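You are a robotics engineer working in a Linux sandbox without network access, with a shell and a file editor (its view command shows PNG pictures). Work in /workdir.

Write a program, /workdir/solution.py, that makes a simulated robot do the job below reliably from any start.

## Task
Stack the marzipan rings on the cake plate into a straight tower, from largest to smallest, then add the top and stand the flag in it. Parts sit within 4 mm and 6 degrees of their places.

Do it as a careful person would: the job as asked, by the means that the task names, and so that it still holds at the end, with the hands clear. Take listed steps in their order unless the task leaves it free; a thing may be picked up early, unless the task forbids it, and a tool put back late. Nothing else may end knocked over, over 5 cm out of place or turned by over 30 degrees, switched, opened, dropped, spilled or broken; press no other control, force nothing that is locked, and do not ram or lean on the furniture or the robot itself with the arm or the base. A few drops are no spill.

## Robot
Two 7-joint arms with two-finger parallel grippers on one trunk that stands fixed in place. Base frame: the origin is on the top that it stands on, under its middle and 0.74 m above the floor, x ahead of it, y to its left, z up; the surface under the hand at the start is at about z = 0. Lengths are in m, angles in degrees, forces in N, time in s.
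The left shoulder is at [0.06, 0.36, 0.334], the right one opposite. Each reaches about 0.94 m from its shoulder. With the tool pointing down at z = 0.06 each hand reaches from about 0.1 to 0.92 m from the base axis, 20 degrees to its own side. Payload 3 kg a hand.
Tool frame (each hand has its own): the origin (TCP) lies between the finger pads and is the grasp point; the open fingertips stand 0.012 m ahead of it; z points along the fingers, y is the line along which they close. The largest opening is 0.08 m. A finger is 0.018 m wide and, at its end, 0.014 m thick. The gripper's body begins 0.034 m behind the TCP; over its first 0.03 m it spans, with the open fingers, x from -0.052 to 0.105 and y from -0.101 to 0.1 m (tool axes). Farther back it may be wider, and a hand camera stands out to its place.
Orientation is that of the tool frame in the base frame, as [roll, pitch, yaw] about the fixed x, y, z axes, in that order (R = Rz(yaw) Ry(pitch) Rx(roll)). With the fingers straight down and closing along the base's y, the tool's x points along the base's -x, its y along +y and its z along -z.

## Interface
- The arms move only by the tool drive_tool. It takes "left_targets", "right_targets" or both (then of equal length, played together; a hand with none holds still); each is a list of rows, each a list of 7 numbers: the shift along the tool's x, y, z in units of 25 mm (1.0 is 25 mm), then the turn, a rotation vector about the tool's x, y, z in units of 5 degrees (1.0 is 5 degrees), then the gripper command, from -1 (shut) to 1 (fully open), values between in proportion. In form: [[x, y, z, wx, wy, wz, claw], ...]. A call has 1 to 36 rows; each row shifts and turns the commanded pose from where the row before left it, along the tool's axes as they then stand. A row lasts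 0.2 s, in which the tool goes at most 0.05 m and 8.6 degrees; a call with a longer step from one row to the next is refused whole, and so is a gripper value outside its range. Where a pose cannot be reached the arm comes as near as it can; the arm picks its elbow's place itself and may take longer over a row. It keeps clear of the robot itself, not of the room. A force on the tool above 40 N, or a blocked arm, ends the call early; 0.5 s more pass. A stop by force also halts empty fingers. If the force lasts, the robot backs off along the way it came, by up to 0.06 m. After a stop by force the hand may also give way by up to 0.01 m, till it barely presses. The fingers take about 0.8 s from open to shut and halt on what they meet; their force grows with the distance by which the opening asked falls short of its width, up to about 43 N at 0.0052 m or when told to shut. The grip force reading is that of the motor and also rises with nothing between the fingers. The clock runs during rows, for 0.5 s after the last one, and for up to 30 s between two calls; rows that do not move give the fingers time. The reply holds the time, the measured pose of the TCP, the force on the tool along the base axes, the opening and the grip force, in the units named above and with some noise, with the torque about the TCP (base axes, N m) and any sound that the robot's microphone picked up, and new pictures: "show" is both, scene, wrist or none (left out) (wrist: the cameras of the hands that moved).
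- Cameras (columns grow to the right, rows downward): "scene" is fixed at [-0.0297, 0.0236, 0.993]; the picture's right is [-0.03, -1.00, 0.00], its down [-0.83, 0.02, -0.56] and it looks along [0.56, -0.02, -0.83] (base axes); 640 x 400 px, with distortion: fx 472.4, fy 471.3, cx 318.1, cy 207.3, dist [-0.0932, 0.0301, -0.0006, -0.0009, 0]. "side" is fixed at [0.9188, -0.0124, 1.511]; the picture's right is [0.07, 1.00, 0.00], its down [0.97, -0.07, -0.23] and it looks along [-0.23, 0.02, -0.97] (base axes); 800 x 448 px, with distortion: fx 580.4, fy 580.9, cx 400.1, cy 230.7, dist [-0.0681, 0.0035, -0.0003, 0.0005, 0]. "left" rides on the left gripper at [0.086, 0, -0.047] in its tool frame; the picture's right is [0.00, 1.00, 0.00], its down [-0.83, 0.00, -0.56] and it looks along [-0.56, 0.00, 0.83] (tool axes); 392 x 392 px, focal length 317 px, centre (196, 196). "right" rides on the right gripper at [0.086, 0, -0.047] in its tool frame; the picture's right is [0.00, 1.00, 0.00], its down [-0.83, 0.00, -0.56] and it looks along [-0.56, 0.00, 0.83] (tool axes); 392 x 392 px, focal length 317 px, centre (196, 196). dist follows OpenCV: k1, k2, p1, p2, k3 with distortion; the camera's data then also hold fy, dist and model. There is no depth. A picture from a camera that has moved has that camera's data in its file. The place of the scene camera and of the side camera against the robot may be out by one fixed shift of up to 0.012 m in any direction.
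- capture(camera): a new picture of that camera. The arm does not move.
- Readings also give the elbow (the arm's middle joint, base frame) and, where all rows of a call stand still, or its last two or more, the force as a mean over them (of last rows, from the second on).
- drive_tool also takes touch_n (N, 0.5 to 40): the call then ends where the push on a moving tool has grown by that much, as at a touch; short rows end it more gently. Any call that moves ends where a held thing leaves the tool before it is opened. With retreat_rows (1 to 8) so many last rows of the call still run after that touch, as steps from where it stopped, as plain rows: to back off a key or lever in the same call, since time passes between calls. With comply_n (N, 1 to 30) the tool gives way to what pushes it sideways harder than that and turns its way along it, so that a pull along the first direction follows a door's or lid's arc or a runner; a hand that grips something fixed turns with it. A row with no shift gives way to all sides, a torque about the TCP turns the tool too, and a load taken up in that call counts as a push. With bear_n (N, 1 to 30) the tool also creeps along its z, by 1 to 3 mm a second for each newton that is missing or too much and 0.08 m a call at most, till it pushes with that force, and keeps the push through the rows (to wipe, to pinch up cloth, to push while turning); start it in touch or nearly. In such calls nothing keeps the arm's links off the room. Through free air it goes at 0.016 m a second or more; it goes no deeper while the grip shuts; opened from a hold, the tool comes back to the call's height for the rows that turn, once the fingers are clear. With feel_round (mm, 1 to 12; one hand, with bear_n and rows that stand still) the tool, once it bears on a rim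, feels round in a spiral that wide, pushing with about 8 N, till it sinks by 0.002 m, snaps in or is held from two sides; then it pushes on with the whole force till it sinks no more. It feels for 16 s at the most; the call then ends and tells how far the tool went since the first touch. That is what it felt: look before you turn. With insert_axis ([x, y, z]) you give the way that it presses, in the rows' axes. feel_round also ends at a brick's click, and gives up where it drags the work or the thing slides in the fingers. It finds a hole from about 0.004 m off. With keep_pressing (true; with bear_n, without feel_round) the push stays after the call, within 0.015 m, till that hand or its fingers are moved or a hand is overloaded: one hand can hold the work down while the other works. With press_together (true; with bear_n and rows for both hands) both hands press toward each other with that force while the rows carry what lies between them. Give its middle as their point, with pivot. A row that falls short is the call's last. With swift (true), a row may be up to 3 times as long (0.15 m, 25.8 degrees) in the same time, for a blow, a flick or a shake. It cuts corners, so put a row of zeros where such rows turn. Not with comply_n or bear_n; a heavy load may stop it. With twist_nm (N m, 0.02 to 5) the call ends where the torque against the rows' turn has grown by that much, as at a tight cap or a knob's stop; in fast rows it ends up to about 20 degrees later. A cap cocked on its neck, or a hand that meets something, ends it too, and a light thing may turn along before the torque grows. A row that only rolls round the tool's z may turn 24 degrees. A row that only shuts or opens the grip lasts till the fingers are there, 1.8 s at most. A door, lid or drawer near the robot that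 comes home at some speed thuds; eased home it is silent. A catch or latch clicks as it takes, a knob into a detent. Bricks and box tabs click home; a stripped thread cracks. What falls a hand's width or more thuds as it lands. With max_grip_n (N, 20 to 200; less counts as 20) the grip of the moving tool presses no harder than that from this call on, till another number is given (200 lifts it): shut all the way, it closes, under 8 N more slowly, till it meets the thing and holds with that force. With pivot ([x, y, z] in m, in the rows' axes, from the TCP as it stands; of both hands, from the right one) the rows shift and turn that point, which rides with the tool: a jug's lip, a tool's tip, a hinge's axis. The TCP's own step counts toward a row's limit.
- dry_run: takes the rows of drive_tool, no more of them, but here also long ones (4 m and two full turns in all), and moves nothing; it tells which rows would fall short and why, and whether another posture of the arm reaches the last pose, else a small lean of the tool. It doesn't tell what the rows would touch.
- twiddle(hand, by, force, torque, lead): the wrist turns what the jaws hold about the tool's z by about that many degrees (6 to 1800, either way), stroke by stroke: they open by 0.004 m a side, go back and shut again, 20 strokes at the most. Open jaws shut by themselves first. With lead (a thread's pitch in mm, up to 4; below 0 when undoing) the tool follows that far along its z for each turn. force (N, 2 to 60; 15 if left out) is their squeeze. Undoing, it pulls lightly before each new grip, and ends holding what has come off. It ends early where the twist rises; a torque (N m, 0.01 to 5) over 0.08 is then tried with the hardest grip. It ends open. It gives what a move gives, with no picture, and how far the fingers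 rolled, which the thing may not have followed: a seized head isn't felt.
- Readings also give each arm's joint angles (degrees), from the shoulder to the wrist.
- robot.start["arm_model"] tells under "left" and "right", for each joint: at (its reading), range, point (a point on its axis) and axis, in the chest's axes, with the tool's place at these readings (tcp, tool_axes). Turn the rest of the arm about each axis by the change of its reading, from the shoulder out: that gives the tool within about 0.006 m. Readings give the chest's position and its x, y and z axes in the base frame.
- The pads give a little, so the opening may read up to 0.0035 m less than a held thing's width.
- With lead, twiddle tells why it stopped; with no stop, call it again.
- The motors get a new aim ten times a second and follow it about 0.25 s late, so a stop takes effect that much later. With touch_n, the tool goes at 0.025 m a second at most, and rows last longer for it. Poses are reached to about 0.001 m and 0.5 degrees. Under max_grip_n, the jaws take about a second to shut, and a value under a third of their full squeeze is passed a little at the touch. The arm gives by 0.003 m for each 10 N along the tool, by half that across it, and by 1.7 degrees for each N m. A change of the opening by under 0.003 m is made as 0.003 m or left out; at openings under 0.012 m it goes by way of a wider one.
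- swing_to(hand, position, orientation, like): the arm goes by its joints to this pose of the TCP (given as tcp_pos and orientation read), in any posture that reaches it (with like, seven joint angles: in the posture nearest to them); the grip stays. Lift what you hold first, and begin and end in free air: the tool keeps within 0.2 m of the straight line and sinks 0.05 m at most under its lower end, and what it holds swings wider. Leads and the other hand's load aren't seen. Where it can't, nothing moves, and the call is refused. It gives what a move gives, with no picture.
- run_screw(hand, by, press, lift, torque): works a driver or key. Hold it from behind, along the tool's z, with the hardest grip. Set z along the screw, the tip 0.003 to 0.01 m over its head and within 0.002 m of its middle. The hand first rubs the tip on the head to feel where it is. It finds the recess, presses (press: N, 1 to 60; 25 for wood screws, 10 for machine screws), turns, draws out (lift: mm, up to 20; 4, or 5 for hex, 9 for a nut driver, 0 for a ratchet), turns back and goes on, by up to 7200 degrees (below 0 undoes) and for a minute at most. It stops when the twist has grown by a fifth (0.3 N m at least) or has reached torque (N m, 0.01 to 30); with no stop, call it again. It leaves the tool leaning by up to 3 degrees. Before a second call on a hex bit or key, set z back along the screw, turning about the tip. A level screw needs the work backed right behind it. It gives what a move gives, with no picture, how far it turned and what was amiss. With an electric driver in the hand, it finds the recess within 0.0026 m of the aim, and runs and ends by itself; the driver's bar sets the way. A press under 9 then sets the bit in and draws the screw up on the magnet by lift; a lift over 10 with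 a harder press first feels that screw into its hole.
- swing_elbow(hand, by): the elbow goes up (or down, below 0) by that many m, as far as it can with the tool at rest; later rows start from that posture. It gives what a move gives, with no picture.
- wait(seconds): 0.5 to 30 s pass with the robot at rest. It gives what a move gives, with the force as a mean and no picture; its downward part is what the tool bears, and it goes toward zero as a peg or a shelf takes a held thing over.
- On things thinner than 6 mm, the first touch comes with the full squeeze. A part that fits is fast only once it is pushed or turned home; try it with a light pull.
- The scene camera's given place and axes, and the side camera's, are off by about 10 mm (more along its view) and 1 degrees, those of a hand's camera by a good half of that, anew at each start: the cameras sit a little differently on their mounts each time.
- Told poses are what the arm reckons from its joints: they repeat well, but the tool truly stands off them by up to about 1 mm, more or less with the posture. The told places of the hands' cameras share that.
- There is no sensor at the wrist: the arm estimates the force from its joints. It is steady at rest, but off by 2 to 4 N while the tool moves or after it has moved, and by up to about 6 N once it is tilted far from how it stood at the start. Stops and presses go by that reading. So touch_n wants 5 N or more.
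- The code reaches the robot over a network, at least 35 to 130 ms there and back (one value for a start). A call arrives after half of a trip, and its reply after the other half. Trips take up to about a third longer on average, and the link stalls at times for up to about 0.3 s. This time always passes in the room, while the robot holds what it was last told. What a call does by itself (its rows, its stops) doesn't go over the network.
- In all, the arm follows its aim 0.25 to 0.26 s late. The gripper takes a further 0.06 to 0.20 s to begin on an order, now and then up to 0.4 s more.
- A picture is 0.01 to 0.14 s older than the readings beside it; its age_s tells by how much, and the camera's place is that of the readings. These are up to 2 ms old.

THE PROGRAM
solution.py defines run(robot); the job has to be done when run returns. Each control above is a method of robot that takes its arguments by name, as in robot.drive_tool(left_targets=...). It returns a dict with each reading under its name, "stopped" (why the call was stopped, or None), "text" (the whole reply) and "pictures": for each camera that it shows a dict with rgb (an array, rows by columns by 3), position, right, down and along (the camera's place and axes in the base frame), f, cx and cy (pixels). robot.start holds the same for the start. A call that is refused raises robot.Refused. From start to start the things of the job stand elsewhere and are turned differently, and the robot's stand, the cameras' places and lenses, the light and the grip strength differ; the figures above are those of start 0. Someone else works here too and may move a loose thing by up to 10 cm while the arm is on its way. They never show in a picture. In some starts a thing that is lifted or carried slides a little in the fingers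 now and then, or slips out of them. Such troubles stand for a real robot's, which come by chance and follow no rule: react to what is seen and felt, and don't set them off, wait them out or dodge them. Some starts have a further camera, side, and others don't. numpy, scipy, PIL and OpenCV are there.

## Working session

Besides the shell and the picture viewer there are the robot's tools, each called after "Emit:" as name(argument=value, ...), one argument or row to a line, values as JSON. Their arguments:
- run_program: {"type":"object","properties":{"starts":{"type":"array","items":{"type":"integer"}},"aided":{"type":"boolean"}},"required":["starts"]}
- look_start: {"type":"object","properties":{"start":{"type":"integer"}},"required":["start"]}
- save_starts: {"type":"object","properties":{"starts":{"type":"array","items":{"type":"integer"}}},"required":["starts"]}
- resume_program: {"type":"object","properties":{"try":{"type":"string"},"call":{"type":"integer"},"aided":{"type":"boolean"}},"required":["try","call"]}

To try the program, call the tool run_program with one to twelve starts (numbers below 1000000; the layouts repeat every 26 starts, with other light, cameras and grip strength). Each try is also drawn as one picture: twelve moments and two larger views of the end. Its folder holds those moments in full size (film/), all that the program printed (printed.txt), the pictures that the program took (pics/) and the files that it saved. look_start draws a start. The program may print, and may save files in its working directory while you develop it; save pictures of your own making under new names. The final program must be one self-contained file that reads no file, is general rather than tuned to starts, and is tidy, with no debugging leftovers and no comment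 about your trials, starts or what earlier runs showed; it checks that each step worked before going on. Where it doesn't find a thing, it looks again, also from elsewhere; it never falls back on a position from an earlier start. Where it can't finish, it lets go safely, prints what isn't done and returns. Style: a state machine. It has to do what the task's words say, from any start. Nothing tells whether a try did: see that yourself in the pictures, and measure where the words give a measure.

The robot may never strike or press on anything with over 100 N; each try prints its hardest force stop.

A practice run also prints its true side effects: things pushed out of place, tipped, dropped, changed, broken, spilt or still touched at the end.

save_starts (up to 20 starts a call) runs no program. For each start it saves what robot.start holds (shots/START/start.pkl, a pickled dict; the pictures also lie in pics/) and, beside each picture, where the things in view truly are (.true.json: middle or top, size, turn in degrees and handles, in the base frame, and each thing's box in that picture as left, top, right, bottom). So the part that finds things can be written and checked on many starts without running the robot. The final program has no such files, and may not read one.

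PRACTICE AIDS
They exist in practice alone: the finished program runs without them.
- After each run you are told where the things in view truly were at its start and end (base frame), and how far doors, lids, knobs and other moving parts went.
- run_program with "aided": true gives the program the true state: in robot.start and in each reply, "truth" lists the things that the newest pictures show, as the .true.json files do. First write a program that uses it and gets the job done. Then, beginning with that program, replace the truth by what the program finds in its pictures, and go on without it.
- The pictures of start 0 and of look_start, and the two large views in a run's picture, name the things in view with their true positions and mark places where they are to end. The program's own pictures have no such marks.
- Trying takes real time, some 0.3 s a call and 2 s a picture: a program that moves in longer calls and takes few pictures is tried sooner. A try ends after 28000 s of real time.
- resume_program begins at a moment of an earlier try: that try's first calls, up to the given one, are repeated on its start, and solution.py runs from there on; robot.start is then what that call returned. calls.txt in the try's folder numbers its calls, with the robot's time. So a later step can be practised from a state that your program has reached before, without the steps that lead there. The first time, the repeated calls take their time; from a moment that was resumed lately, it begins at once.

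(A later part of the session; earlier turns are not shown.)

```bash
cd /workdir/dev; cat p5_job.py | head -420
```

```text
# ----------------------------------------------------------------------- job

ORDER = RINGS + [TOP, FLAG]
FLAG_DEPTH = 23.5 * MM
# The flag leans toward its cloth in the loose hole, so the top is set a little the other way.
TOP_OFFSET = 1.3 * MM
HOVER = 0.055
DROP = 0.7 * MM
WELL_PLACED = 2 * MM
ASKEW = 3.5 * MM
MAX_TRIES = 10
MAX_SETBACKS = 25
# Yaw, pitch, distance and aim beside the plate of the views that calibrate a camera.
CALIBRATION_VIEWS = ((-20, 0, 0.32, 0.12), (45, -12, 0.23, 0.0), (90, 15, 0.38, 0.15),
                     (135, 0, 0.3, 0.08))
# Where the hands meet, well above the tower.
MEETING = np.array([0.58, 0.0, 0.38])


def overview(y):
    """The widest view straight down that an arm reaches."""
    return View(np.array([0.58, y, 0]), 0.54, 0, 34)


class Job:
    """The state machine.  Each state does one step and returns the next state."""

    def __init__(self, robot):
        self.robot = robot
        self.hands = [Hand(robot, "left"), Hand(robot, "right")]
        self.hand = self.hands[0]
        self.uncalibrated = list(self.hands)
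        self.plate = self.holder = self.board = None
        self.plate_found = False
        self.loose = {}
        self.sought_in_vain = set()
        self.tower = []
        self.sound = 0
        self.survey_due = self.fallen = self.inverted = False
        self.grip = self.gripped = self.load = self.imprint = self.last_seen = None
        self.blocked_grips = []
        self.tries = Counter()
        self.setbacks = 0
        self.faults = []

    def run(self):
        state = self.choose
        while state:
            try:
                state = state()
            except (Setback, self.robot.Refused) as trouble:
                self.setbacks += 1
                print(f"{self.shape.name}: {trouble}")
                state = self.recover if self.setbacks < MAX_SETBACKS else self.finish

    # ---- states

    def choose(self):
        if not (self.plate_found and self.board):
            return self.find_plate
        if self.uncalibrated:
            return self.calibrate
        if len(self.tower) == len(ORDER):
            return self.finish
        if self.missing:
            return self.find_fallen if self.fallen else self.search
        if self.survey_due:
            return self.survey
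        if self.sound < len(self.tower) and not self.on_tower(self.loose[self.shape]):
            part = self.tower.pop()
            self.loose[part.shape] = part
        self.tries[self.shape] += 1
        return self.inspect if self.tries[self.shape] <= MAX_TRIES else self.finish

    def find_plate(self):
        for picture in self.lookouts():
            if not self.plate_found:
                self.spot_plate(picture)
            if not self.board:
                self.spot_board(picture)
            if self.plate_found and self.board:
                return self.choose
        self.faults.append("the plate or the board was not found")
        return self.finish

    def calibrate(self):
        """Learn how the camera sits on the hand from views of the plate and the parts."""
        hand, plate = self.uncalibrated[0], self.plate
        camera = hand.camera
        pictures = [self.look(hand, *overview(plate.pos[1] + 0.21 * hand.side))]
        for yaw, pitch, distance, aside in CALIBRATION_VIEWS:
            target = plate.middle + [0.03, hand.side * aside, 0]
            yaw -= 15 * (self.setbacks % 4)
            pictures.append(self.look(hand, target, distance, -hand.side * yaw, pitch))
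        fit([(picture, plate) for picture in pictures], {plate: LEVEL}, (), WIDEST, camera)
        if not (compare(pictures, plate, ()).good()
                and all(compare([picture], plate, ()).share > 0.4 for picture in pictures)):
            self.plate_found, camera.errors = False, np.zeros(12)
            raise Setback("the views of the plate disagree")
        camera.doubt = MM
        self.see_holder(pictures)
        self.discover(pictures)
        sightings = [(picture, body) for picture, body in product(pictures, self.bodies())
                     if body.shape is not FLAG and picture.overlooks(body)
                     and self.measure([picture], body).good()]
        fit(sightings, {body: LEVEL if body.tilt < 2 else LOOSE for _, body in sightings},
            self.screens(), NARROW, camera)
        self.loose[FLAG] = Body(FLAG, self.holder.pos)
        fly_cloth(pictures, self.loose[FLAG])
        self.uncalibrated.remove(hand)
        return self.choose

    def find_fallen(self):
        """Look at the tower from all round.  What has fallen may lie on it or lean against it."""
        target = (self.plate.pos + self.seat()) / 2
        pictures = [self.look(hand, target, 0.36, -hand.side * yaw, pitch)
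                    for hand in sorted(self.hands, key=lambda hand: hand is not self.hand)
                    for yaw, pitch in ((50, -6), (90, 20), (130, -6))]
        part = find_tumbled(pictures, self.shape, self.screens(), self.board, self.plate.pos)
        if part:
            self.loose[self.shape] = part
        self.fallen = False
        return self.choose

    def search(self):
        """Look for the missing parts from place after place; if need be, for all of them anew."""
        for _ in range(2):
            for picture in self.lookouts():
                self.refresh(picture)
                if not self.missing:
                    return self.choose
            if self.shape in self.loose:
                self.sought_in_vain.update(self.missing)
                return self.choose
            self.loose = {shape: body for shape, body in self.loose.items() if shape is FLAG}
        self.faults.append(f"the {self.shape.name} was not found")
        return self.finish

    def inspect(self):
        """Measure the part from near by and again from just above the grip."""
        shape = self.shape
        part = self.loose[shape]
        self.last_seen = part.pos
        grip = plan_grip(part, self.hands, self.room(shape), self.blocked_grips)
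        hand = grip.hand if grip else self.hand_for(part.pos)
        first = self.look(hand, part.middle, 0.17 + max(2 * shape.radius, shape.height) / 2,
                          hand.yaw(grip.pose) if grip else 0, face=part.axis if part.tilt > 20 else None)
        self.refresh(first, focus=shape)
        if self.missing:
            raise Setback(f"the {self.missing[0].name} is no longer where it was")
        part = self.loose[shape]
        grip = plan_grip(part, [hand], self.room(shape), self.blocked_grips)
        if not grip:
            raise Setback("there is no room to take it")
        hand.opening = grip.opening
        second = self.travel(grip.pose.backed(APPROACH), look=True)
        found = self.settle([first, second], part)
        if not (self.credible(found, 0.35)
                and compare([second], found.body, self.screens(shape)).good(seen=0)):
            raise Setback("the two views of it disagree")
        self.loose[shape] = found.body
        if (np.linalg.norm(found.body.pos - part.pos) > 5 * MM
                or angle_between(found.body.axis, part.axis) > 7):
            return self.choose
        self.grip = grip.pose.carried(part.frame, found.body.frame)
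        self.inverted = shape in RINGS and not iced(first, found.body)
        return self.grasp

    def grasp(self):
        hand, part = self.hand, self.loose[self.shape]
        self.take(hand, part, self.grip)
        del self.loose[part.shape]
        if part.shape is RINGS[0] and apart(part.pos, self.seat()) < 0.02 and not self.awkward:
            return self.slide_home
        hand.move([hand.pose.shifted(0.035 * unit(part.axis + UP))], pace=0.02)
        return self.bring

    def bring(self):
        if self.awkward:
            return self.turn_over
        return self.carry if self.sound == len(self.tower) else self.clear_away

    def turn_over(self):
        """Pass the ring to the other hand, which takes it squarely by its other face."""
        giver = self.hand
        taker = self.hand_for(-giver.shoulder)
        on_edge = Pose(MEETING, turn("x", -90 * giver.side))
        self.travel(placing_pose(self.load, np.zeros(3), -45 * giver.side).carried(TOOL, on_edge))
        ring = self.held.flipped()
        grip = plan_grip(ring, [taker], Room([], None, [giver]), narrower=6 * MM)
        if not grip:
            raise Setback("there is no room for the other hand")
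        try:
            taker.opening = grip.opening
            pictures = [taker.move([grip.pose.backed(gap)], look=True) for gap in (0.12, APPROACH)]
            found = match(pictures, ring, PRESENTED, ())
            DEV("presented", round(found.share, 2), round(found.seen, 2), np.round((found.body.pos - ring.pos) / MM, 1), np.round(found.body.axis - ring.axis, 3))
            if found.share < 0.5:
                raise Setback("the other hand does not see it")
            self.inverted = not iced(pictures[0], found.body)
            self.take(taker, found.body, grip.pose.carried(ring.frame, found.body.frame))
        finally:
            empty = self.hand_for(-self.hand.shoulder)
            empty.set_fingers(min(empty.gap + 8 * MM, OPEN))
            empty.move([empty.pose.backed(0.08), empty.rest])
        return self.bring

    def slide_home(self):
        """Centre the first ring.  On the plate, the rim leaves too little of it to lift it by."""
        self.shift_load(self.seat() + DROP * UP, touch=8)
        self.let_go()
        return self.verify

    def carry(self):
        """Bring the part over the tower and see how it and the tower stand."""
        yaw = plan_placing(self.hand, self.load, self.seat(), self.room(self.shape, tower=False))
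        above = self.seat() + UP * (FLAG_DEPTH + 0.03 if self.shape is FLAG else HOVER)
        picture = self.travel(placing_pose(self.load, above, yaw), look=True)
        if not self.see_load(picture):
            raise Setback("it has shifted too far in the fingers")
        self.see_tower(picture)
        return self.set_down

    def set_down(self):
        self.put(self.seat())
        return self.verify

    def verify(self):
        """Measure the part on the tower; it is taken again if it does not sit well."""
        shape, hand = self.shape, self.hand
        part, pictures = self.loose[shape], []
        yaw = hand.yaw(hand.pose)
        for turned in (0, -np.copysign(80, hand.twist(hand.pose))):
            pictures.append(self.look(hand, part.middle, 0.2 + shape.height / 2, yaw + turned))
            self.see_plate(pictures[-1])
            found = self.settle(pictures, part)
            off = apart(found.body.pos, self.seat())
            sits = (found.good(seen=0.25) and abs(found.body.pos[2] - self.seat()[2]) < 4 * MM
                    and found.body.tilt < (6 if shape is FLAG else 4))
            if sits and off < WELL_PLACED and shape is not FLAG:
                break
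        del self.loose[shape]
        if sits and off < WELL_PLACED * (1.5 if shape is FLAG or self.tries[shape] > 3 else 1):
            print(f"{shape.name}: in place, {off / MM:.1f} mm and {found.body.tilt:.1f} degrees off")
            self.tower.append(found.body)
            self.sound, self.last_seen = len(self.tower), None
            self.survey_due = shape is TOP
        elif found.good(seen=0.25):
            print(f"{shape.name}: {off / MM:.1f} mm and {found.body.tilt:.1f} degrees off")
            self.loose[shape] = found.body
        else:
            self.last_seen, self.fallen = self.plate.pos, shape is not FLAG
        return self.choose

    def survey(self):
        """Measure the tower by its flanks.  It is taken down to the lowest part that is askew."""
        hand, bodies = self.hand, [Body(b.shape, b.pos, b.axis) for b in (self.plate, *self.tower)]
        plate, *parts = bodies
        pictures = [self.look(hand, (plate.pos + self.seat()) / 2, 0.29, -hand.side * yaw, -18)
                    for yaw in (45, 105, 165)]
        others = parts + list(self.loose.values())
        fit(list(product(pictures, bodies)), dict.fromkeys(bodies, STACKED), others)
        for level, part in enumerate(parts):
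            found = compare(pictures, part, [other for other in others if other is not part])
            DEV("survey", part.shape.name, np.round((part.pos - plate.pos)[:2] / MM, 1), round(found.share, 2), round(found.seen, 2))
            if found.good(seen=0) and apart(part.pos, plate.pos) > ASKEW:
                print(f"{part.shape.name}: has moved, {apart(part.pos, plate.pos) / MM:.1f} mm off")
                self.tower[level] = part
                self.sound = min(self.sound, level)
        self.survey_due = False
        return self.choose

    def clear_away(self):
        self.put_aside()
        return self.choose

    def recover(self):
        """Get the hand empty and free again."""
        hand = self.hand
        if self.load and self.tower:
            self.survey_due = True
        if self.load and hand.holding:
            return self.back_off if self.shape is FLAG else self.clear_away
        if self.load:
            self.last_seen, self.load = self.held.pos * [1, 1, 0], None
            self.fallen = self.shape is not FLAG and apart(self.last_seen, self.plate.pos) < 0.22
        if hand.squeeze > 1:
            hand.set_fingers(min(hand.gap + RELEASE, OPEN))
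        if hand.pose.pos[2] < 0.3:
            hand.move([hand.within_reach(hand.pose.backed(0.04))], pace=0.02)
        return self.choose

    def back_off(self):
        """Lift the flag clear and turn the hand, to see it and the top from another side."""
        hand = self.hand
        self.tries[FLAG] += 1
        if self.tries[FLAG] > MAX_TRIES:
            return self.finish
        hand.move([hand.within_reach(hand.pose.shifted(0.03 * UP))], pace=0.02)
        spin = turn("z", -np.copysign(50, hand.twist(hand.pose)))
        self.travel(Pose(hand.pose.pos, spin @ hand.pose.axes))
        return self.carry

    def finish(self):
        """Let go of anything still held, take the hands away and say what is left undone."""
        for step in (self.put_aside, self.let_go, self.rest_hands):
            try:
                step()
            except (Setback, self.robot.Refused) as trouble:
                self.faults.append(str(trouble))
        left = [shape.name for shape in ORDER[self.sound:]]
        print("Not done: " + ", ".join(left) if left else "The tower is complete.")
        for fault in self.faults:
            print(fault)

    # ---- what is known

    @property
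    def shape(self):
        """The part whose turn it is."""
        return ORDER[min(len(self.tower), len(ORDER) - 1)]

    @property
    def missing(self):
        """The parts to be looked for: the next one, and those that might be in its way."""
        return [shape for shape in ORDER[len(self.tower):] if shape not in self.loose
                and (shape is self.shape or shape not in self.sought_in_vain)]

    @property
    def held(self):
        """The load, in the base frame."""
        return self.load.carried(TOOL, self.hand.pose)

    @property
    def awkward(self):
        """Whether the load is a ring that cannot be set down as it is held."""
        slant = angle_between(self.load.axis, -UP)
        return self.load.shape in RINGS and (self.inverted or slant > max(PITCHES) + 1)

    def seat(self):
        """Where that part belongs."""
        if self.shape is FLAG:
            return self.tower[-1].pos + UP * (TOP.height - FLAG_DEPTH)
        seat = self.plate.pos + UP * (PLATE_FLOOR + len(self.tower) * RINGS[0].height)
        return seat - TOP_OFFSET * self.loose[FLAG].side if self.shape is TOP else seat

    def bodies(self):
        return [body for body in (self.plate, self.holder, *self.tower, *self.loose.values()) if body]

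    def hand_for(self, place):
        return self.hands[int(place[1] < 0)]

    def on_tower(self, body):
        return apart(body.pos, self.plate.pos) < PLATE.radius and body.lowest > self.seat()[2] - 0.025

    def overhang(self, body):
        """How far a body's middle lies beyond the board's edge; below zero over the board."""
        return box_distance(self.board.local(body.pos)[:2], *BOARD)

    def rests(self, body, picture):
        """Whether a part seen at this height can rest there.  One of the wrong size cannot."""
        slack = 0.025 * np.linalg.norm(picture.pose.pos - body.pos)
        sunk = self.overhang(body) < -4 * MM and body.pos[2] < BOARD_HEIGHT - slack
        if sunk or body.lowest < -slack:
            return False
        return body.lowest < BOARD_HEIGHT + slack or body.shape is self.shape and any(
            apart(body.pos, other.pos) < body.shape.radius + other.shape.radius
            and body.lowest < other.pos[2] + other.shape.height + slack
            for other in self.bodies() if other.shape is not body.shape)

    def credible(self, found, seen):
        """On or against the tower, the other rings take up half of a part's outline."""
        backed = self.on_tower(found.body) or found.body.tilt > MAX_TILT
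        return found.good(seen / 2 if backed else seen)

    def screens(self, shape=None):
        """The bodies that hide or blur the outline of this shape."""
        return [body for body in self.bodies() if body.shape not in (shape, PLATE)]

    def room(self, without=None, tower=True):
        return Room([body for body in self.bodies() if body.shape is not without
                     and (tower or body not in (self.plate, *self.tower))], self.board)

    # ---- seeing

    def spot_plate(self, picture):
        for place in likely_places(picture, PLATE, BOARD_HEIGHT, 3):
            found = match([picture], Body(PLATE, place), Belief((0.03,) * 3, LEVEL.tilt),
                          self.screens())
            if found.good(seen=0.3) and abs(found.body.pos[2] - BOARD_HEIGHT) < 0.03:
                self.move_plate(np.append(found.body.pos[:2], BOARD_HEIGHT))
                self.plate_found = True
                return

    def move_plate(self, place):
        for body in self.tower:
            body.pos = body.pos + (place - self.plate.pos)
        self.plate = Body(PLATE, place)

    def spot_board(self, picture):
        """Find the flag holder: a round thing under the cloth, about which the board's edges fit."""
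        best = 1.6
        for place in likely_places(picture, HOLDER, BOARD_HEIGHT, 30):
            found = match([picture], Body(HOLDER, place), LEVEL, (), NARROW)
            if found.share < 0.45:
                continue
            board = max((Pose(found.body.pos, turn("z", yaw)) for yaw in range(-12, 13)),
                        key=lambda board: board_contrast(picture, board))
            flag = Body(FLAG, board.pos)
            score = found.share + fly_cloth([picture], flag) + board_contrast(picture, board) / 60
            if score > best:
                best, self.board, self.holder = score, board, Body(HOLDER, board.pos)
                self.loose[FLAG] = flag

    def measure(self, pictures, body):
        """Fit a body that is known to within a few millimetres."""
        return match(pictures, body, NEARBY, self.screens(body.shape), NARROW)

    def settle(self, pictures, guess):
        """Fit a part near a guess; it counts as lying level if that fits about as well."""
```

```bash
cd /workdir/dev; sed -n '420,700p' p5_job.py; cat p4_grips.py
```

```text
        """Fit a part near a guess; it counts as lying level if that fits about as well."""
        others = self.screens(guess.shape)
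        free = match_loose(pictures, guess, others)
        if guess.shape is FLAG or free.body.tilt > MAX_TILT:
            return free
        place, radius = free.body.pos, guess.shape.radius
        overhang = self.overhang(free.body)
        height = BOARD_HEIGHT if overhang < radius / 2 else 0
        if apart(place, self.seat()) < 0.025:
            height = self.seat()[2]
        sight = place - pictures[-1].pose.pos
        level = match(pictures, guess.upright(place + sight * (height - place[2]) / sight[2]),
                      LEVEL, others, NARROW)
        on_edge = -8 * MM < overhang < radius + 8 * MM
        return level if level.share > min(free.share - 0.07, 1 if on_edge else 0.7) else free

    def discover(self, pictures):
        """Find in the first picture the parts whose places are unknown; the others check them."""
        accounted = [body.shape for body in (*self.bodies(), self.load) if body]
        picture, finds = pictures[0], []
        for shape in (shape for shape in ORDER[:-1] if shape not in accounted):
            for place in likely_places(picture, shape, BOARD_HEIGHT, 3):
                found = match_loose([picture], Body(shape, place), self.screens())
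                if found.share > 0.5 and picture.overlooks(found.body):
                    found = self.identify([p for p in pictures if p.overlooks(found.body)],
                                          found.body)
                    if (found and found.good(seen=0.6) and found.body.tilt < MAX_TILT
                            and found.body.shape not in accounted):
                        finds.append(found)
        for found in sorted(finds, key=lambda found: -found.share):
            body = found.body
            if body.shape not in self.loose and not any(
                    picture.lines_up(body, other) for other in self.loose.values()
                    if other.shape is not FLAG):
                self.loose[body.shape] = body

    def identify(self, pictures, guess):
        """Tell a part's size.  From afar, a ring can pass for a leaning one of the next size."""
        finds = [self.settle(pictures, guess)]
        if guess.shape in RINGS and 0.65 < finds[0].share < 0.92:
            finds += [self.settle(pictures, Body(ring, finds[0].body.pos)) for ring in RINGS
                      if MM < abs(ring.radius - guess.shape.radius) < 6 * MM]
        return max((found for found in finds if self.rests(found.body, pictures[0])),
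                   key=lambda found: found.share, default=None)

    def discover_flag(self, picture):
        self.see_holder([picture])
        for place in (self.holder.pos, self.seat()):
            flag = Body(FLAG, place)
            if fly_cloth([picture], flag) > 0.3:
                found = self.settle([picture], flag)
                if found.good(seen=0.25):
                    self.loose[FLAG] = found.body

    def refresh(self, picture, focus=None):
        """Bring all that the picture shows up to date.  It has to show the part in focus."""
        self.see_plate(picture)
        for shape, body in list(self.loose.items()):
            seen = compare([picture], body, self.screens(shape))
            doubted = seen.seen > 0.5 and seen.share < 0.8 and picture.overlooks(body)
            if shape is focus or doubted and shape is not FLAG:
                found = self.identify([picture], body)
                if found and found.body.shape is shape and self.credible(found, 0.25):
                    self.loose[shape] = found.body
                else:
                    del self.loose[shape]
        self.discover([picture])
        if self.shape is FLAG and FLAG not in self.loose:
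            self.discover_flag(picture)

    def see_holder(self, pictures):
        found = match_holder(pictures, self.holder)
        if found.good():
            self.holder, self.board = found.body, Pose(found.body.pos, self.board.axes)

    def see_plate(self, picture):
        if not picture.overlooks(self.plate):
            return
        others = self.screens() + ([self.load.carried(TOOL, picture.tool)] if self.load else [])
        found = match([picture], self.plate, Belief((3 * MM, 3 * MM, 0.1 * MM), LEVEL.tilt), others)
        if found.good(seen=0.2):
            self.move_plate(found.body.pos)
        elif found.seen > 0.2 and found.share < 0.4:
            self.plate_found = False
            raise Setback("the plate is no longer where it was")

    def see_tower(self, picture):
        self.see_plate(picture)
        if self.shape is FLAG:
            found = match([picture], self.tower[-1], LEVEL,
                          [*self.screens(TOP), self.load.carried(TOOL, picture.tool)], NARROW)
            if found.good(seen=0.25):
                self.tower[-1] = found.body

    def see_load(self, picture):
        """See how the part now lies in the fingers; return whether that could be made out."""
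        if self.load.shape in RINGS:
            seen = self.imprint and self.imprint.follow(picture)
            if self.imprint: DEV("imprint", round(self.imprint.likeness, 3), np.round(self.imprint.slide[:3] / MM, 1), np.round(np.degrees(self.imprint.slide[3:]), 1))
        else:
            found = match_held(picture, self.gripped, hold_for(self.shape).waist,
                               self.screens() if self.shape is TOP else ())
            DEV("held", round(found.share, 2), round(found.seen, 2), np.round(picture.tool.local(found.body.pos) / MM, 1), np.round(found.body.axis @ picture.tool.axes, 3))
            seen = found.body.carried(picture.tool, TOOL) if found.good(seen=0.1) else None
        self.load = seen or self.load
        return seen is not None

    # ---- moving

    def travel(self, goal, look=False):
        hand = self.hand
        way = self.room().route(hand, goal, max(hand.gap, hand.opening), self.load)
        return hand.move(way, 0.035 if self.load else 0.045, look=look)

    def use(self, hand):
        """Give the work to this hand, with the other one out of its way."""
        for other in self.hands:
            away = np.linalg.norm(other.pose.pos - other.rest.pos) > 0.02
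            if away and other is not hand or other.contorted:
                self.hand = other
                self.travel(other.rest)
                if other.contorted:
                    other.straighten()
        self.hand = hand

    def rest_hands(self):
        self.use(None)

    def look(self, hand, target, distance, yaw, pitch=0, face=None):
        self.use(hand)
        hand.opening = OPEN
        screens = [body for body in self.screens(self.shape)
                   if body.middle[2] > target[2] + 0.02 and apart(body.pos, target) > 0.02]
        pose = plan_view(hand, View(target, distance, yaw, pitch, face), self.room(), screens)
        return self.travel(pose, look=True)

    def lookouts(self):
        """Yield pictures of where the part was last seen, the tower and all that is in reach."""
        views = [] if self.last_seen is None else [View(self.last_seen, 0.33, 0, 10)]
        views += [View(self.seat(), 0.24, 0, 10)] if self.tower else []
        views += [overview(y) for y in (0, 0.25, -0.25)]
        views += [View(np.array([x, y * side, 0]), 0.38, 0, 34) for side in (-1, 1)
                  for x, y in ((0.72, 0.42), (0.4, 0.42), (0.45, 0.1), (0.72, 0.1))]
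        for view in views:
            yield self.look(self.hand_for(view.target), *view)

    def take(self, hand, part, grip):
        """Bring the open fingers round the part, see that it is there and close them."""
        picture = hand.move([grip], touch=8, look=True)
        if np.linalg.norm(hand.pose.pos - grip.pos) > 3 * MM:
            self.blocked_grips.append(grip)
            raise Setback("the fingers met something on their way")
        there = self.measure([picture], part)
        DEV("share at grip", round(there.share, 2), round(there.seen, 2), np.round((there.body.pos - part.pos) @ hand.pose.axes / MM, 1))
        if there.seen > 0.1 and (there.share < 0.4 or apart(there.body.pos, part.pos) > 4 * MM):
            raise Setback("it is not between the fingers")
        hold = hold_for(part.shape)
        hand.pinch(hold)
        self.hand, self.blocked_grips = hand, []
        self.load = self.gripped = part.carried(grip, TOOL)
        if hold.radius:
            self.load.side = -unit(self.load.pos * [0, 1, 0])
        shows_icing = part.shape in RINGS and not self.inverted
        self.imprint = Imprint(hand.picture(), self.load) if shows_icing else None

    def put(self, seat, drop=9 * MM):
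        """Lower the load almost onto the seat and let go.  Pressed, the rings would creep."""
        hand, shape = self.hand, self.load.shape
        yaw = present_yaw(hand, self.load)
        near = seat + UP * (FLAG_DEPTH * (shape is FLAG) + 0.011)
        for _ in range(3):
            self.see_load(hand.move([placing_pose(self.load, near, yaw)], pace=0.02, look=True))
            if apart(self.held.pos, seat) < 2 * MM and self.held.tilt < 1.2:
                break
        tips = fingertips(placing_pose(self.load, seat, yaw), hand.gap + RELEASE)
        lift = max(1.5 * MM - self.room().ground_gap(tips), DROP)
        self.shift_load(seat + lift * UP, touch=5)
        if self.held.pos[2] > seat[2] + max(lift + 3 * MM, drop):
            raise Setback("it met something on the way down")
        self.let_go()
        self.loose[shape].pos = seat

    def shift_load(self, place, **options):
        return self.hand.move([self.hand.pose.shifted(place - self.held.pos)], **options)

    def let_go(self):
        hand = self.hand
        if self.load:
            self.loose[self.load.shape] = self.load.carried(TOOL, hand.pose)
            self.load = None
            hand.set_fingers(min(hand.gap + RELEASE, OPEN))
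            hand.move([hand.pose.backed(0.035)], pace=0.025)

    def put_aside(self):
        """Set the load down on the nearest free spot of the board; the flag, in its holder."""
        if not self.load:
            return
        hand, shape = self.hand, self.load.shape
        spots = [self.holder.pos]
        if shape is not FLAG:
            ranges = [np.arange(low + shape.radius, high - shape.radius, 0.02)
                      for low, high in zip(*BOARD)]
            spots = self.board.world(np.array(list(product(*ranges, [0.0]))))

        def cost(spot):
            gap = min(apart(spot, body.pos) - body.shape.radius - shape.radius
                      for body in self.bodies())
            return apart(spot, hand.rest.pos) + 20 * max(0.045 - gap, 0)

        spot = min(spots, key=cost)
        yaw = plan_placing(hand, self.load, spot, self.room(HOLDER))
        self.travel(placing_pose(self.load, spot + HOVER * UP, yaw))
        self.put(spot, drop=HOVER)


def run(robot):
    Job(robot).run()
# --------------------------------------------------------------------- grips

# Marzipan is soft, so the fingers are asked to close only `squeeze` past its width.
# `radius` is where the fingers hold a ring's wall, or 0 to hold the part across.
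# `tips` and `waist` are the heights of the fingertips and of the pads' bearing above its underside.
Hold = namedtuple("Hold", "radius width squeeze opening tips waist", defaults=(3 * MM, 10 * MM))
Grip = namedtuple("Grip", "hand pose opening")
# A look at a target, with the tool's yaw and pitch; `face` is the side to see it from, if any.
View = namedtuple("View", "target distance yaw pitch face", defaults=(0, None))
APPROACH = 0.045
RELEASE = 0.013
MAX_TILT = 40
PITCHES = (0, -8, 8, -15, 15, -21, 21, 28)
STEEP_PITCHES = (-28, -36, 36, -44, 44)


def hold_for(shape):
    width = 2 * shape.radius
    if shape is FLAG:
        return Hold(0, width, width, 0.032, 90 * MM, 101 * MM)
    if width < 0.07:
        return Hold(0, width, 5.5 * MM, width + 0.014)
    hold = Hold(shape.radius - WALL / 2 - 0.4 * MM, WALL, 3 * MM, 0.034)
    return hold._replace(tips=5 * MM) if shape is RINGS[0] else hold


def fingertips(pose, opening):
    tips = box_corners(*finger_boxes(opening)[0])
    return pose.world(np.concatenate([tips, tips * [1, -1, 1]]))


def strain(hand, pose):
    """Cost of a pose for the arm: it likes a middling twist and some reach to spare."""
    stretch = hand.stretch(pose)
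    return (hand.twist(pose) / 100) ** 2 + max(stretch - 0.64, 0.29 - stretch, 0) / 0.05


def crowding(clearance):
    return np.inf if clearance < 0.5 * MM else max(0.016 - clearance, 0) ** 2 / 0.007 ** 2


def cheapest(options, further_cost):
    """The best of (cost, option) pairs; the further cost is worked out only where it matters."""
    least, best = np.inf, None
    for cost, option in sorted(options, key=lambda pair: pair[0]):
        if cost >= least:
            break
        cost += further_cost(option)
        if cost < least:
            least, best = cost, option
    return best


def plan_grip(part, hands, room, blocked=(), narrower=0):
    """The best way, if any, to take the part: square to it, clear of the rest, not as blocked."""
    hold, frame = hold_for(part.shape), part.frame
    pitches = PITCHES + (STEEP_PITCHES if part.tilt > MAX_TILT else ())
    options = []
    for yaw, pitch, side in product(range(0, 360, 10), pitches, (1, -1) if hold.radius else (0,)):
        axes = frame.axes @ attitude(yaw, pitch)
        pose = Pose(part.pos + hold.waist * part.axis + side * hold.radius * axes[:, 1], axes)
        ahead = 12 * MM + 9 * MM * np.tan(np.radians(abs(pitch)))
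        pose = pose.backed(ahead - (hold.waist - hold.tips) / np.cos(np.radians(pitch)))
        rise = max(1.5 * MM - room.ground_gap(fingertips(pose, hold.opening)), 0)
        if rise > 4.5 * MM:
            continue
        pose = pose.backed(rise / np.cos(np.radians(pitch)))
        cost = ((pitch / 8) ** 2 if hold.radius else abs(pitch) / 10) + rise / (1.5 * MM)
        cost += 8 * sum(apart(pose.pos, other.pos) < 0.04
                        and abs(axes[:, 1] @ other.axes[:, 1]) > 0.75 for other in blocked)
        if part.shape is FLAG:
            toward_camera, toward_finger = part.side @ axes[:, 0], abs(part.side @ axes[:, 1])
            cost += (toward_camera > 0) + 3 * (toward_camera > 0.95) + 9 * (toward_finger > 0.6)
        for hand in hands:
            if hand.reaches(pose) and hand.reaches(pose.backed(APPROACH)):
                across = max(-hand.side * part.pos[1], 0) / 0.05
                options.append((cost + across + strain(hand, pose),
                                Grip(hand, pose, hold.opening - narrower)))

    def hindrance(grip):
        slanted = angle_between(part.axis, -grip.pose.axes[:, 2]) > max(PITCHES) + 1
        if slanted and Room([part], None).clearance(*grip) < 2 * MM:
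            return np.inf
        return crowding(room.clearance(*grip))

    return cheapest(options, hindrance)


def placing_pose(load, seat, yaw):
    """The tool pose that puts the load (a body in the tool frame) upright on the seat."""
    axes = turn("z", yaw) @ rotation(-lean_vector(DOWN @ load.axis)) @ DOWN
    return Pose(seat - axes @ load.pos, axes)


def present_yaw(hand, load):
    """The yaw for setting the load down as it faces now."""
    spin = hand.pose.axes @ placing_pose(load, hand.pose.pos, 0).axes.T
    return np.degrees(np.arctan2(spin[1, 0], spin[0, 0]))


def plan_placing(hand, load, seat, room):
    """The best yaw for setting the load down.  The flag is to keep facing the same way."""
    options = []
    for yaw in present_yaw(hand, load) + np.arange(0, 360, 15):
        pose = placing_pose(load, seat, yaw)
        if hand.reaches(pose) and hand.reaches(pose.shifted(0.07 * UP)):
            swing = abs(hand.yaw(pose) - hand.yaw(hand.pose))
            options.append((strain(hand, pose) + swing / (15 if load.shape is FLAG else 90), yaw))
    yaw = cheapest(options, lambda yaw: crowding(
        room.clearance(hand, placing_pose(load, seat, yaw), hand.gap + RELEASE) - 5 * MM))
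    if yaw is None:
        raise Setback("there is no room to set it down")
    return yaw


def plan_view(hand, view, room, screens):
    """A pose near the one asked for from which the target is seen free of the screens."""
    target, distance, yaw, pitch, face = view
    options = []
    for turned, tipped, farther in product(range(-180, 180, 20), (0, -12, 15, -30), (1, 1.3, 1.7)):
        pose = hand.facing(target, distance * farther, attitude(yaw + turned, pitch + tipped))
        if pitch + tipped > -20 and hand.reaches(pose):
            swing = abs(hand.yaw(pose) - yaw)
            cost = swing / 60 + abs(tipped) / 15 + 3 * (farther - 1) + strain(hand, pose)
            if face is not None:
                slant = angle_between(unit(pose.world(hand.camera.told.pos) - target), face)
                cost += max(slant - 38, 0) / 3
            options.append((cost, pose))

    def hindrance(pose):
        eye = pose.world(hand.camera.told.pos)
        hidden = any(screen.covers(eye, target[None], 0.025)[0] for screen in screens)
        return 3 * hidden + crowding(room.clearance(hand, pose, OPEN) - 0.01)

    pose = cheapest(options, hindrance)
    if not pose:
        raise Setback("there is no room to look")
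    return pose
```

```bash
cd /workdir/dev; cat p3_motion.py; cat tail_dev.py; cat build.sh; cat resume.py; cat extra_drop.py extra_towerdrop.py extra_one.py
```

```text
# -------------------------------------------------------------------- motion

DOWN = np.diag([-1.0, 1.0, -1.0])
OPEN = 0.08
# The hand behind its fingers, as boxes in the tool frame: palm, camera bracket and flange.
HAND = (([-0.033, -0.102, -0.2], [0.033, 0.102, -0.034]),
        ([-0.054, -0.026, -0.11], [0.107, 0.026, -0.034]),
        ([-0.047, -0.047, -0.2], [0.047, 0.047, -0.09]))
HAND_CORNERS = np.concatenate([box_corners(*box) for box in HAND])
ARM_RADIUS = 0.058
MAX_ROWS = 36


class Setback(Exception):
    """A step did not work; the job takes stock and tries again."""


def attitude(yaw, pitch=0.0):
    """Tool axes, fingers down.  A pitch above zero raises the camera's side."""
    return turn("z", yaw) @ DOWN @ turn("y", pitch)


class Room:
    """What a hand has to keep clear of: parts, the ground and the leaflet.

    The leaflet leans back from behind the board, so all that strip is kept clear.
    """

    def __init__(self, bodies, board, hands=()):
        self.points = np.concatenate([np.zeros((0, 3))] + [it.points() for it in (*bodies, *hands)])
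        self.plates = [body for body in bodies if body.shape is PLATE]
        self.board = board

    def ground_gap(self, points):
        """The least height of the points above the table, the board or the plate's rim."""
        ground = np.full(len(points), BOARD_HEIGHT)
        if self.board:
            ground *= box_distance(self.board.local(points)[:, :2], *BOARD) < 6 * MM
        for plate in self.plates:
            radii = np.linalg.norm((points - plate.pos)[:, :2], axis=1)
            ground[radii < PLATE.radius + 6 * MM] = plate.pos[2] + PLATE.height
        return (points[:, 2] - ground).min()

    def leaflet_gap(self, points):
        if not self.board:
            return np.inf
        x, y, z = self.board.local(points).T
        face = 0.9 * (x - BOARD[0][0] + 0.02 + 0.45 * z)
        beside = np.abs(y - np.mean(BOARD, axis=0)[1]) - 0.32
        beyond = np.stack([face, beside, z - 0.255], axis=1)
        return box_distance(beyond, [-2] * 3, [0] * 3).min()

    def clearance(self, hand, pose, opening, load=None):
        """The least gap between these and the arm, the hand or the load in its fingers."""
        local = pose.local(self.points)
        local = local[np.abs(local[:, :2]).max(axis=1) < 0.2]
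        mirrored = np.column_stack([local[:, 0], np.abs(local[:, 1]), local[:, 2]])
        gaps = [box_distance(mirrored, *box).min(initial=1) for box in finger_boxes(opening)]
        corners = pose.world(HAND_CORNERS)
        gaps += [box_distance(local, *box).min(initial=1) - 3 * MM for box in HAND]
        gaps += [self.ground_gap(corners) - 3 * MM, self.leaflet_gap(corners)]
        arm = hand.forearm(pose)
        tall = self.points[self.points[:, 2] > 0.08]
        gaps += [np.linalg.norm(tall[:, None] - arm, axis=-1).min(initial=1) - ARM_RADIUS,
                 self.leaflet_gap(arm) - ARM_RADIUS]
        if load:
            points = load.points()
            box = points.min(axis=0), points.max(axis=0)
            gaps += [box_distance(local, *box).min(initial=1),
                     self.leaflet_gap(pose.world(box_corners(*box)))]
        return min(gaps)

    def route(self, hand, goal, opening, load):
        """The lowest way to the goal that keeps well clear: straight, or up, across and down."""
        ends = [(pose, self.clearance(hand, pose, opening, load)) for pose in (hand.pose, goal)]

        def slack(pose):
            wanted = min(gap - 2 * MM + 0.3 * (apart(pose.pos, end.pos)
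                                               + 0.1 * np.linalg.norm(pose.axes - end.axes))
                         for end, gap in ends)
            return self.clearance(hand, pose, opening, load) - min(wanted, 0.02)

        ways = [[goal]]
        for height in np.arange(min(hand.pose.pos[2], goal.pos[2]) + 0.03, 0.46, 0.03):
            ways.append([hand.within_reach(end.shifted(UP * (height - end.pos[2])))
                         for end, _ in ends if end.pos[2] < height] + [goal])
        for way in ways:
            if all(slack(pose) >= 0 for leg in zip([hand.pose] + way, way)
                   for pose in hand.between(*leg, np.linspace(0, 1, hand.steps(*leg, 0.02) + 1))):
                return way
        raise Setback("there is no clear way")


class Hand:
    REACH = 0.695
    MAX_TWIST = 125

    def __init__(self, robot, name):
        self.robot, self.name = robot, name
        self.side = 1 if name == "left" else -1
        self.model = robot.start["arm_model"][name]
        self.pivots = np.add(robot.start["chest position"], self.model["point"])
        self.shoulder = self.pivots[1]
        self.rest = Pose(self.shoulder + [0.6, 0.1 * self.side, 0.0], attitude(0))
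        self.note(robot.start)
        self.opening = OPEN
        self.camera = Camera(self.posture.told, robot.start["pictures"][name])

    def note(self, reply):
        axes = Rotation.from_euler("xyz", reply[f"{self.name}_orientation"], degrees=True)
        told = Pose(np.array(reply[f"{self.name}_tcp_pos"]), axes.as_matrix())
        self.gap = reply[f"{self.name}_finger_gap"]
        self.squeeze = reply[f"{self.name}_grasp_force"]
        self.joints = reply[f"{self.name}_joint angles"]
        self.elbow = np.array(reply[f"{self.name}_elbow"])
        link, screws = TOOL, []
        turns = np.radians(np.subtract(self.joints, self.model["at"]))
        for pivot, axis, angle in zip(self.pivots[:6], self.model["axis"], turns):
            pivot, axis = link.world(pivot), link.axes @ axis
            screws.append([*np.cross(axis, told.pos - pivot), *axis])
            spin = rotation(angle * axis)
            link = Pose(pivot + spin @ (link.pos - pivot), spin @ link.axes)
        self.posture = Posture(told, np.array(screws))

    @property
    def pose(self):
        return self.camera.tool(self.posture)

    @property
    def holding(self):
        return self.squeeze > 1 and self.gap > 3 * MM

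    @property
    def contorted(self):
        return abs(self.joints[2]) > 50

    def points(self):
        """The hand as something for the other hand to keep clear of."""
        finger = np.concatenate([box_points(*box, 4 * MM) for box in finger_boxes(self.gap)])
        body = [box_points(*box, 0.02) for box in HAND]
        return self.pose.world(np.concatenate([finger, finger * [1, -1, 1], *body]))

    def forearm(self, pose):
        """Middles of balls that fill the arm's end.  The forearm bulges to the inner side."""
        wrist, axis = self.wrist(pose), pose.axes[:, 2]
        back = unit(self.shoulder - wrist)
        to_elbow = unit(back + min(1.3 * (0.8 - self.stretch(pose)), 0.6) * UP)
        inward = self.side * unit(np.cross(back, axis))
        return np.array([pose.pos - 0.207 * axis] + [
            wrist + along * to_elbow + aside * inward
            for along, aside in ((0, 0), (0, 0.07), (0.07, 0), (0.07, 0.06), (0.14, 0.03))])

    def wrist(self, pose):
        axis = pose.axes[:, 2]
        flange = pose.pos - 0.207 * axis
        back = self.shoulder - flange
        return flange + 0.088 * unit(back - (back @ axis) * axis)

    def stretch(self, pose):
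        return np.linalg.norm(self.wrist(pose) - self.shoulder)

    @property
    def elbow_swing(self):
        """How far the elbow has swung aside from its highest place."""
        line = unit(self.wrist(self.pose) - self.shoulder)
        return angle_between(unit(np.cross(line, UP)), unit(np.cross(line, self.elbow - self.shoulder)))

    def easy_yaw(self, place):
        """The yaw at which the last joint is in the middle of its range."""
        x, y, _ = place - self.shoulder
        return np.degrees(np.arctan2(y, x)) - 45 * self.side

    def twist(self, pose):
        level = rotation(-lean_vector(-pose.axes[:, 2])) @ pose.axes @ DOWN
        yaw = np.degrees(np.arctan2(level[1, 0], level[0, 0]))
        return (yaw - self.easy_yaw(pose.pos) + 180) % 360 - 180

    def yaw(self, pose):
        return self.easy_yaw(pose.pos) + self.twist(pose)

    def reaches(self, pose):
        return 0.235 < self.stretch(pose) < self.REACH and abs(self.twist(pose)) < self.MAX_TWIST

    def within_reach(self, pose):
        while self.stretch(pose) > self.REACH:
            pose = pose.shifted(5 * MM * unit((self.shoulder - pose.pos) * [1, 1, 0]))
        return pose

    def facing(self, target, distance, axes):
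        """The pose with these axes from which the camera looks straight at the target."""
        mount = self.camera.told
        return Pose(target - axes @ (mount.pos + distance * mount.axes[:, 2]), axes)

    def steps(self, start, goal, pace):
        """Rows needed from pose to pose."""
        lean = angle_between(start.axes[:, 2], goal.axes[:, 2])
        swing = lean + abs(self.yaw(goal) - self.yaw(start))
        return int(max(np.linalg.norm(goal.pos - start.pos) / pace, swing / 7.5)) + 1

    def between(self, start, goal, shares):
        """Poses part of the way along, turning the way round that the last joint allows."""
        first, last = (np.concatenate([pose.pos, lean_vector(-pose.axes[:, 2]), [self.yaw(pose)]])
                       for pose in (start, goal))
        for share in shares:
            mix = first + share * (last - first)
            yield Pose(mix[:3], rotation(mix[3:6]) @ attitude(mix[6]))

    def move(self, way, pace=0.045, touch=None, look=False):
        """Go through the poses; return the picture from the end if asked to look.

        With `touch` the move is slow and ends early at that force.
        """
        if self.elbow_swing > 20:
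            self.note(self.robot.swing_elbow(hand=self.name, by=0.3))
        poses = [self.pose]
        for goal in way:
            if touch:
                lengths = [1] * self.steps(poses[-1], goal, 4.5 * MM)
            else:
                lengths = [0.4] + [1] * (self.steps(poses[-1], goal, pace) - 1) + [0.5, 0.15]
            poses += self.between(poses[-1], goal, np.cumsum(lengths) / sum(lengths))
        skew = self.posture.told.axes @ self.pose.axes.T
        poses = [Pose(pose.pos, skew @ pose.axes) for pose in poses]
        rows = [[*a.local(b.pos) / 0.025,
                 *Rotation.from_matrix(a.axes.T @ b.axes).as_rotvec(degrees=True) / 5]
                for a, b in zip(poses, poses[1:] + poses[-1:])]
        was_holding = self.holding
        reply = self.drive(rows, look, **({"touch_n": touch} if touch else {}))
        if was_holding and not self.holding:
            raise Setback("it slipped out of the fingers")
        if not touch and np.linalg.norm(self.pose.pos - way[-1].pos) > 8 * MM:
            raise Setback(f"the {self.name} hand fell short: {reply['stopped']}")
        return self.picture(reply["pictures"]) if look else None

    def picture(self, shots=None):
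        shots = shots or self.robot.capture(camera=self.name)["pictures"]
        return Picture(self.camera, shots[self.name], self.posture, self.gap)

    def set_fingers(self, opening):
        self.opening = opening
        self.drive([[0] * 6] * 3, False, max_grip_n=20)

    def pinch(self, hold):
        """Close on a part.  The jaws only hold steady while well short of the opening asked."""
        self.set_fingers(hold.width - hold.squeeze)
        if self.opening > 0.01 and (self.squeeze < 4 or self.gap - self.opening < 1.2 * MM):
            self.set_fingers(self.opening - 3.2 * MM)
        if not self.holding or not -8 * MM < self.gap - hold.width < 4 * MM:
            raise Setback("the fingers did not close on it")

    def drive(self, rows, look, **options):
        rows = [[float(value) for value in (*row, 2 * self.opening / OPEN - 1)] for row in rows]
        while True:
            chunk, rows = rows[:MAX_ROWS], rows[MAX_ROWS:]
            reply = self.robot.drive_tool(**{f"{self.name}_targets": chunk}, **options,
                                          show="wrist" if look and not rows else "none")
            self.note(reply)
            if reply["stopped"] or not rows:
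                return reply

    def straighten(self):
        """Bring the elbow back up, with the hand at its place of rest."""
        self.note(self.robot.swing_to(hand=self.name, position=self.rest.pos.tolist(),
                                      orientation=[180, 0, 180], like=[0, 20, 0, 110, 0, 50, 0]))




import pickle as _pickle, time as _time, traceback as _tb, sys as _sys


_out = []
_print = print


def DEV(*a):
    _out.append(' '.join(map(str, a)))


def print(*a):
    DEV(*a)
    if 'in place' not in a[0]: _print(*a)


class _Rec:
    def __init__(self, robot):
        self.robot, self.start, self.Refused, self.log, self.job, self.n = robot, robot.start, robot.Refused, [], None, 0
        self.cpu = _time.process_time(); self.truth = {}

    def __getattr__(self, name):
        def call(**kw):
            f = _sys._getframe(1); stack = []
            while f: stack.append(f.f_code.co_name); f = f.f_back
            stack = [s for s in stack[::-1] if hasattr(Job, s) and s not in ('run',)]
            cpu = _time.process_time() - self.cpu
            rep = getattr(self.robot, name)(**kw); self.n += 1
            job = self.job; h = kw.get('hand') or kw.get('camera') or ('left' if 'left_targets' in kw else 'right'); hh = job.hand.name
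            tag = '/'.join(stack) + ' ' + job.shape.name
            snap = dict(bodies=[(b.shape.name, b.pos.copy(), b.axis.copy()) for b in job.bodies()], load=job.load and (job.load.shape.name, job.load.pos.copy(), job.load.axis.copy()), errors={x.name: x.camera.errors.copy() for x in job.hands}, n=self.n)
            self.log.append((tag, {**rep, 'snap': snap}))
            if h + '_tcp_pos' in rep:
                rows = kw.get(h + '_targets', [])
                extra = ''
                for o in rep.get('truth') or []:
                    nm = f"{o['size'][0] * 1000:.0f} mm ring" if o['name'] == 'marzipan ring' else o['name'].split()[-1]
                    c = np.array(o['centre'])
                    if nm == job.shape.name and job.load and hh + '_tcp_pos' in rep:
                        ax = Rotation.from_euler('xyz', rep[hh + '_orientation'], degrees=True).as_matrix()
                        extra += f" held true {np.round((c - rep[hh + '_tcp_pos']) @ ax * 1000, 1)} tilt {o.get('tilt')} est {np.round(job.load.middle * 1000, 1)}"
                    elif nm in self.truth and nm not in ('leaflet',) and np.linalg.norm(c - self.truth[nm]) > 0.0025:
                        extra += f" MOVED {nm} {self.truth[nm]}->{c} tilt {o.get('tilt')}"
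                    self.truth[nm] = c
                DEV(f"   [{self.n}] t={rep['time_s']} cpu={cpu:.1f} {tag} {h[0]} {name if name != 'drive_tool' else len(rows)} p={rep[h + '_tcp_pos']} o={rep[h + '_orientation']} F={rep[h + '_contact_force']} gap={rep[h + '_finger_gap']} {rep[h + '_grasp_force']} q={[round(q) for q in rep[h + '_joint angles']]} {(rep['stopped'] or '')[:110]}{extra}")
            self.cpu = _time.process_time()
            return rep
        return call


_make = Job


def run(robot):
    rec = _Rec(robot)
    rec.job = job = _make(rec)
    try:
        job.run()
    except Exception:
        _tb.print_exc(file=_sys.stdout)
    finally:
        for h in job.hands: DEV(h.name, 'mount', np.round(h.camera.errors[:3] * 1000, 1), np.round(np.degrees(h.camera.errors[3:]), 2))
        open('dev.txt', 'w').write('\n'.join(_out) + '\n')
        _pickle.dump((rec.start, rec.log), open('log.pkl', 'wb'))
#!/bin/bash
cd /workdir
cat dev/p[0-9]_*.py > solution.py
[ "$1" = dev ] && cat dev/tail_dev.py >> solution.py
python3 -c "import ast;ast.parse(open('/workdir/solution.py').read())" && wc -l solution.py
"""resume.py RUN N [extra.py...]: build a solution.py that goes on from call N of RUN"""
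import sys,pickle,base64,glob,zlib
exec(open('/workdir/dev/common.py').read())
run,n=sys.argv[1],int(sys.argv[2])
st,log=pickle.load(open(f'/workdir/runs/{run}/log.pkl','rb'))
k=[i for i,(t,r) in enumerate(log) if r['snap']['n']==n][0]
snap=dict(log[min(k+1,len(log)-1)][1]['snap'])
if 'errors' not in snap:
    snap['errors']={h:errors_of(snap,h,Camera(tool_of(st,h),st['pictures'][h])) for h in ('left','right')}
yaw=board_yaw(st,log)
st={k:v for k,v in st.items() if k not in('text',)}
st['pictures']={h:{k:v for k,v in s.items() if k!='rgb'} for h,s in st['pictures'].items()}
blob=base64.b64encode(zlib.compress(pickle.dumps((st,snap,yaw)))).decode()
src=''.join(open(f).read() for f in sorted(glob.glob('/workdir/dev/p[0-9]_*.py')))+open('/workdir/dev/tail_dev.py').read()
src+=f'''
def _restore(rec):
    import base64, zlib
    st, snap, yaw = _pickle.loads(zlib.decompress(base64.b64decode("{blob}")))
    now, rec.start = rec.start, st
    rec.n = {n}
    job = Job(rec)
    S = {{x.name: x for x in ORDER + [PLATE, HOLDER]}}
    B = {{S[n]: Body(S[n], a, b) for n, a, b in snap['bodies']}}
    job.plate, job.holder = B.pop(PLATE), B.pop(HOLDER)
    job.board = Pose(job.holder.pos, turn('z', yaw))
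    if FLAG in B: B[FLAG].side = job.board.axes[:, 1]
    for s in ORDER:
        if s in B and apart(B[s].pos, job.plate.pos) < .01 and B[s].tilt < 6: job.tower.append(B.pop(s))
        else: break
    job.sound = len(job.tower)
    job.loose, job.uncalibrated, job.plate_found = B, [], True
    for h in job.hands:
        h.note(now); h.camera.errors = snap['errors'][h.name]; h.camera.doubt = MM
    job.hand = max(job.hands, key=lambda h: np.linalg.norm(h.pose.pos - h.rest.pos))
    job.fallen = job.shape not in job.loose
    job.survey_due = job.fallen and bool(job.tower)
    return job
_make = _restore
'''
for f in sys.argv[3:]: src+=open(f).read()
open('/workdir/solution.py','w').write(src); print(log[k][0],'->',log[min(k+1,len(log)-1)][0])

_travel = Job.travel
_rng = None
_dropped = set()
def _dropping(self, goal, look=False):
    global _rng
    if _rng is None:
        _rng = np.random.default_rng(int(abs(self.robot.start['left_tcp_pos'][0] + self.robot.start['right_tcp_pos'][1]) * 1e4))
    hand = self.hand
    if self.load and self.shape is not FLAG and self.shape not in _dropped and _rng.random() < 0.35:
        _dropped.add(self.shape)
        way = self.room().route(hand, goal, max(hand.gap, hand.opening), self.load)
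        legs = list(zip([hand.pose] + way, way))
        lengths = np.array([np.linalg.norm(b.pos - a.pos) for a, b in legs])
        k = _rng.choice(len(legs), p=lengths / lengths.sum())
        stop = next(hand.between(*legs[k], [_rng.random()]))
        hand.move(way[:k] + [stop], 0.035)
        _print('TEST DROP', self.shape.name, np.round(self.held.pos, 3), 'from seat', round(apart(self.held.pos, self.seat()), 3))
        hand.set_fingers(hand.gap + 0.008)
        raise Setback("it slipped out of the fingers")
    return _travel(self, goal, look)
Job.travel = _dropping

_put = Job.put
_rng = None
_dropped = set()
def _dropping(self, seat):
    global _rng
    if _rng is None:
        _rng = np.random.default_rng(int(abs(self.robot.start['left_tcp_pos'][0] + self.robot.start['right_tcp_pos'][1]) * 1e4))
    hand = self.hand
    if self.shape is not FLAG and self.shape not in _dropped and _rng.random() < 0.3 and apart(seat, self.seat()) < 1e-3:
        _dropped.add(self.shape)
        off = spokes(36)[_rng.integers(36)] * _rng.uniform(0, 0.03)
        hand.move([hand.pose.shifted(off - UP * _rng.uniform(0, 0.03))], 0.035)
        _print('TEST DROP', self.shape.name, np.round((self.held.pos - seat) * 1000))
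        hand.set_fingers(hand.gap + 0.008)
        raise Setback("it slipped out of the fingers")
    return _put(self, seat)
Job.put = _dropping

_choose = Job.choose
def _one(self):
    if not hasattr(self, 'n0'): self.n0 = len(self.tower)
    if len(self.tower) > self.n0 and self.sound == len(self.tower): return None
    return _choose(self)
_one.__name__ = 'choose'
Job.choose = _one
```

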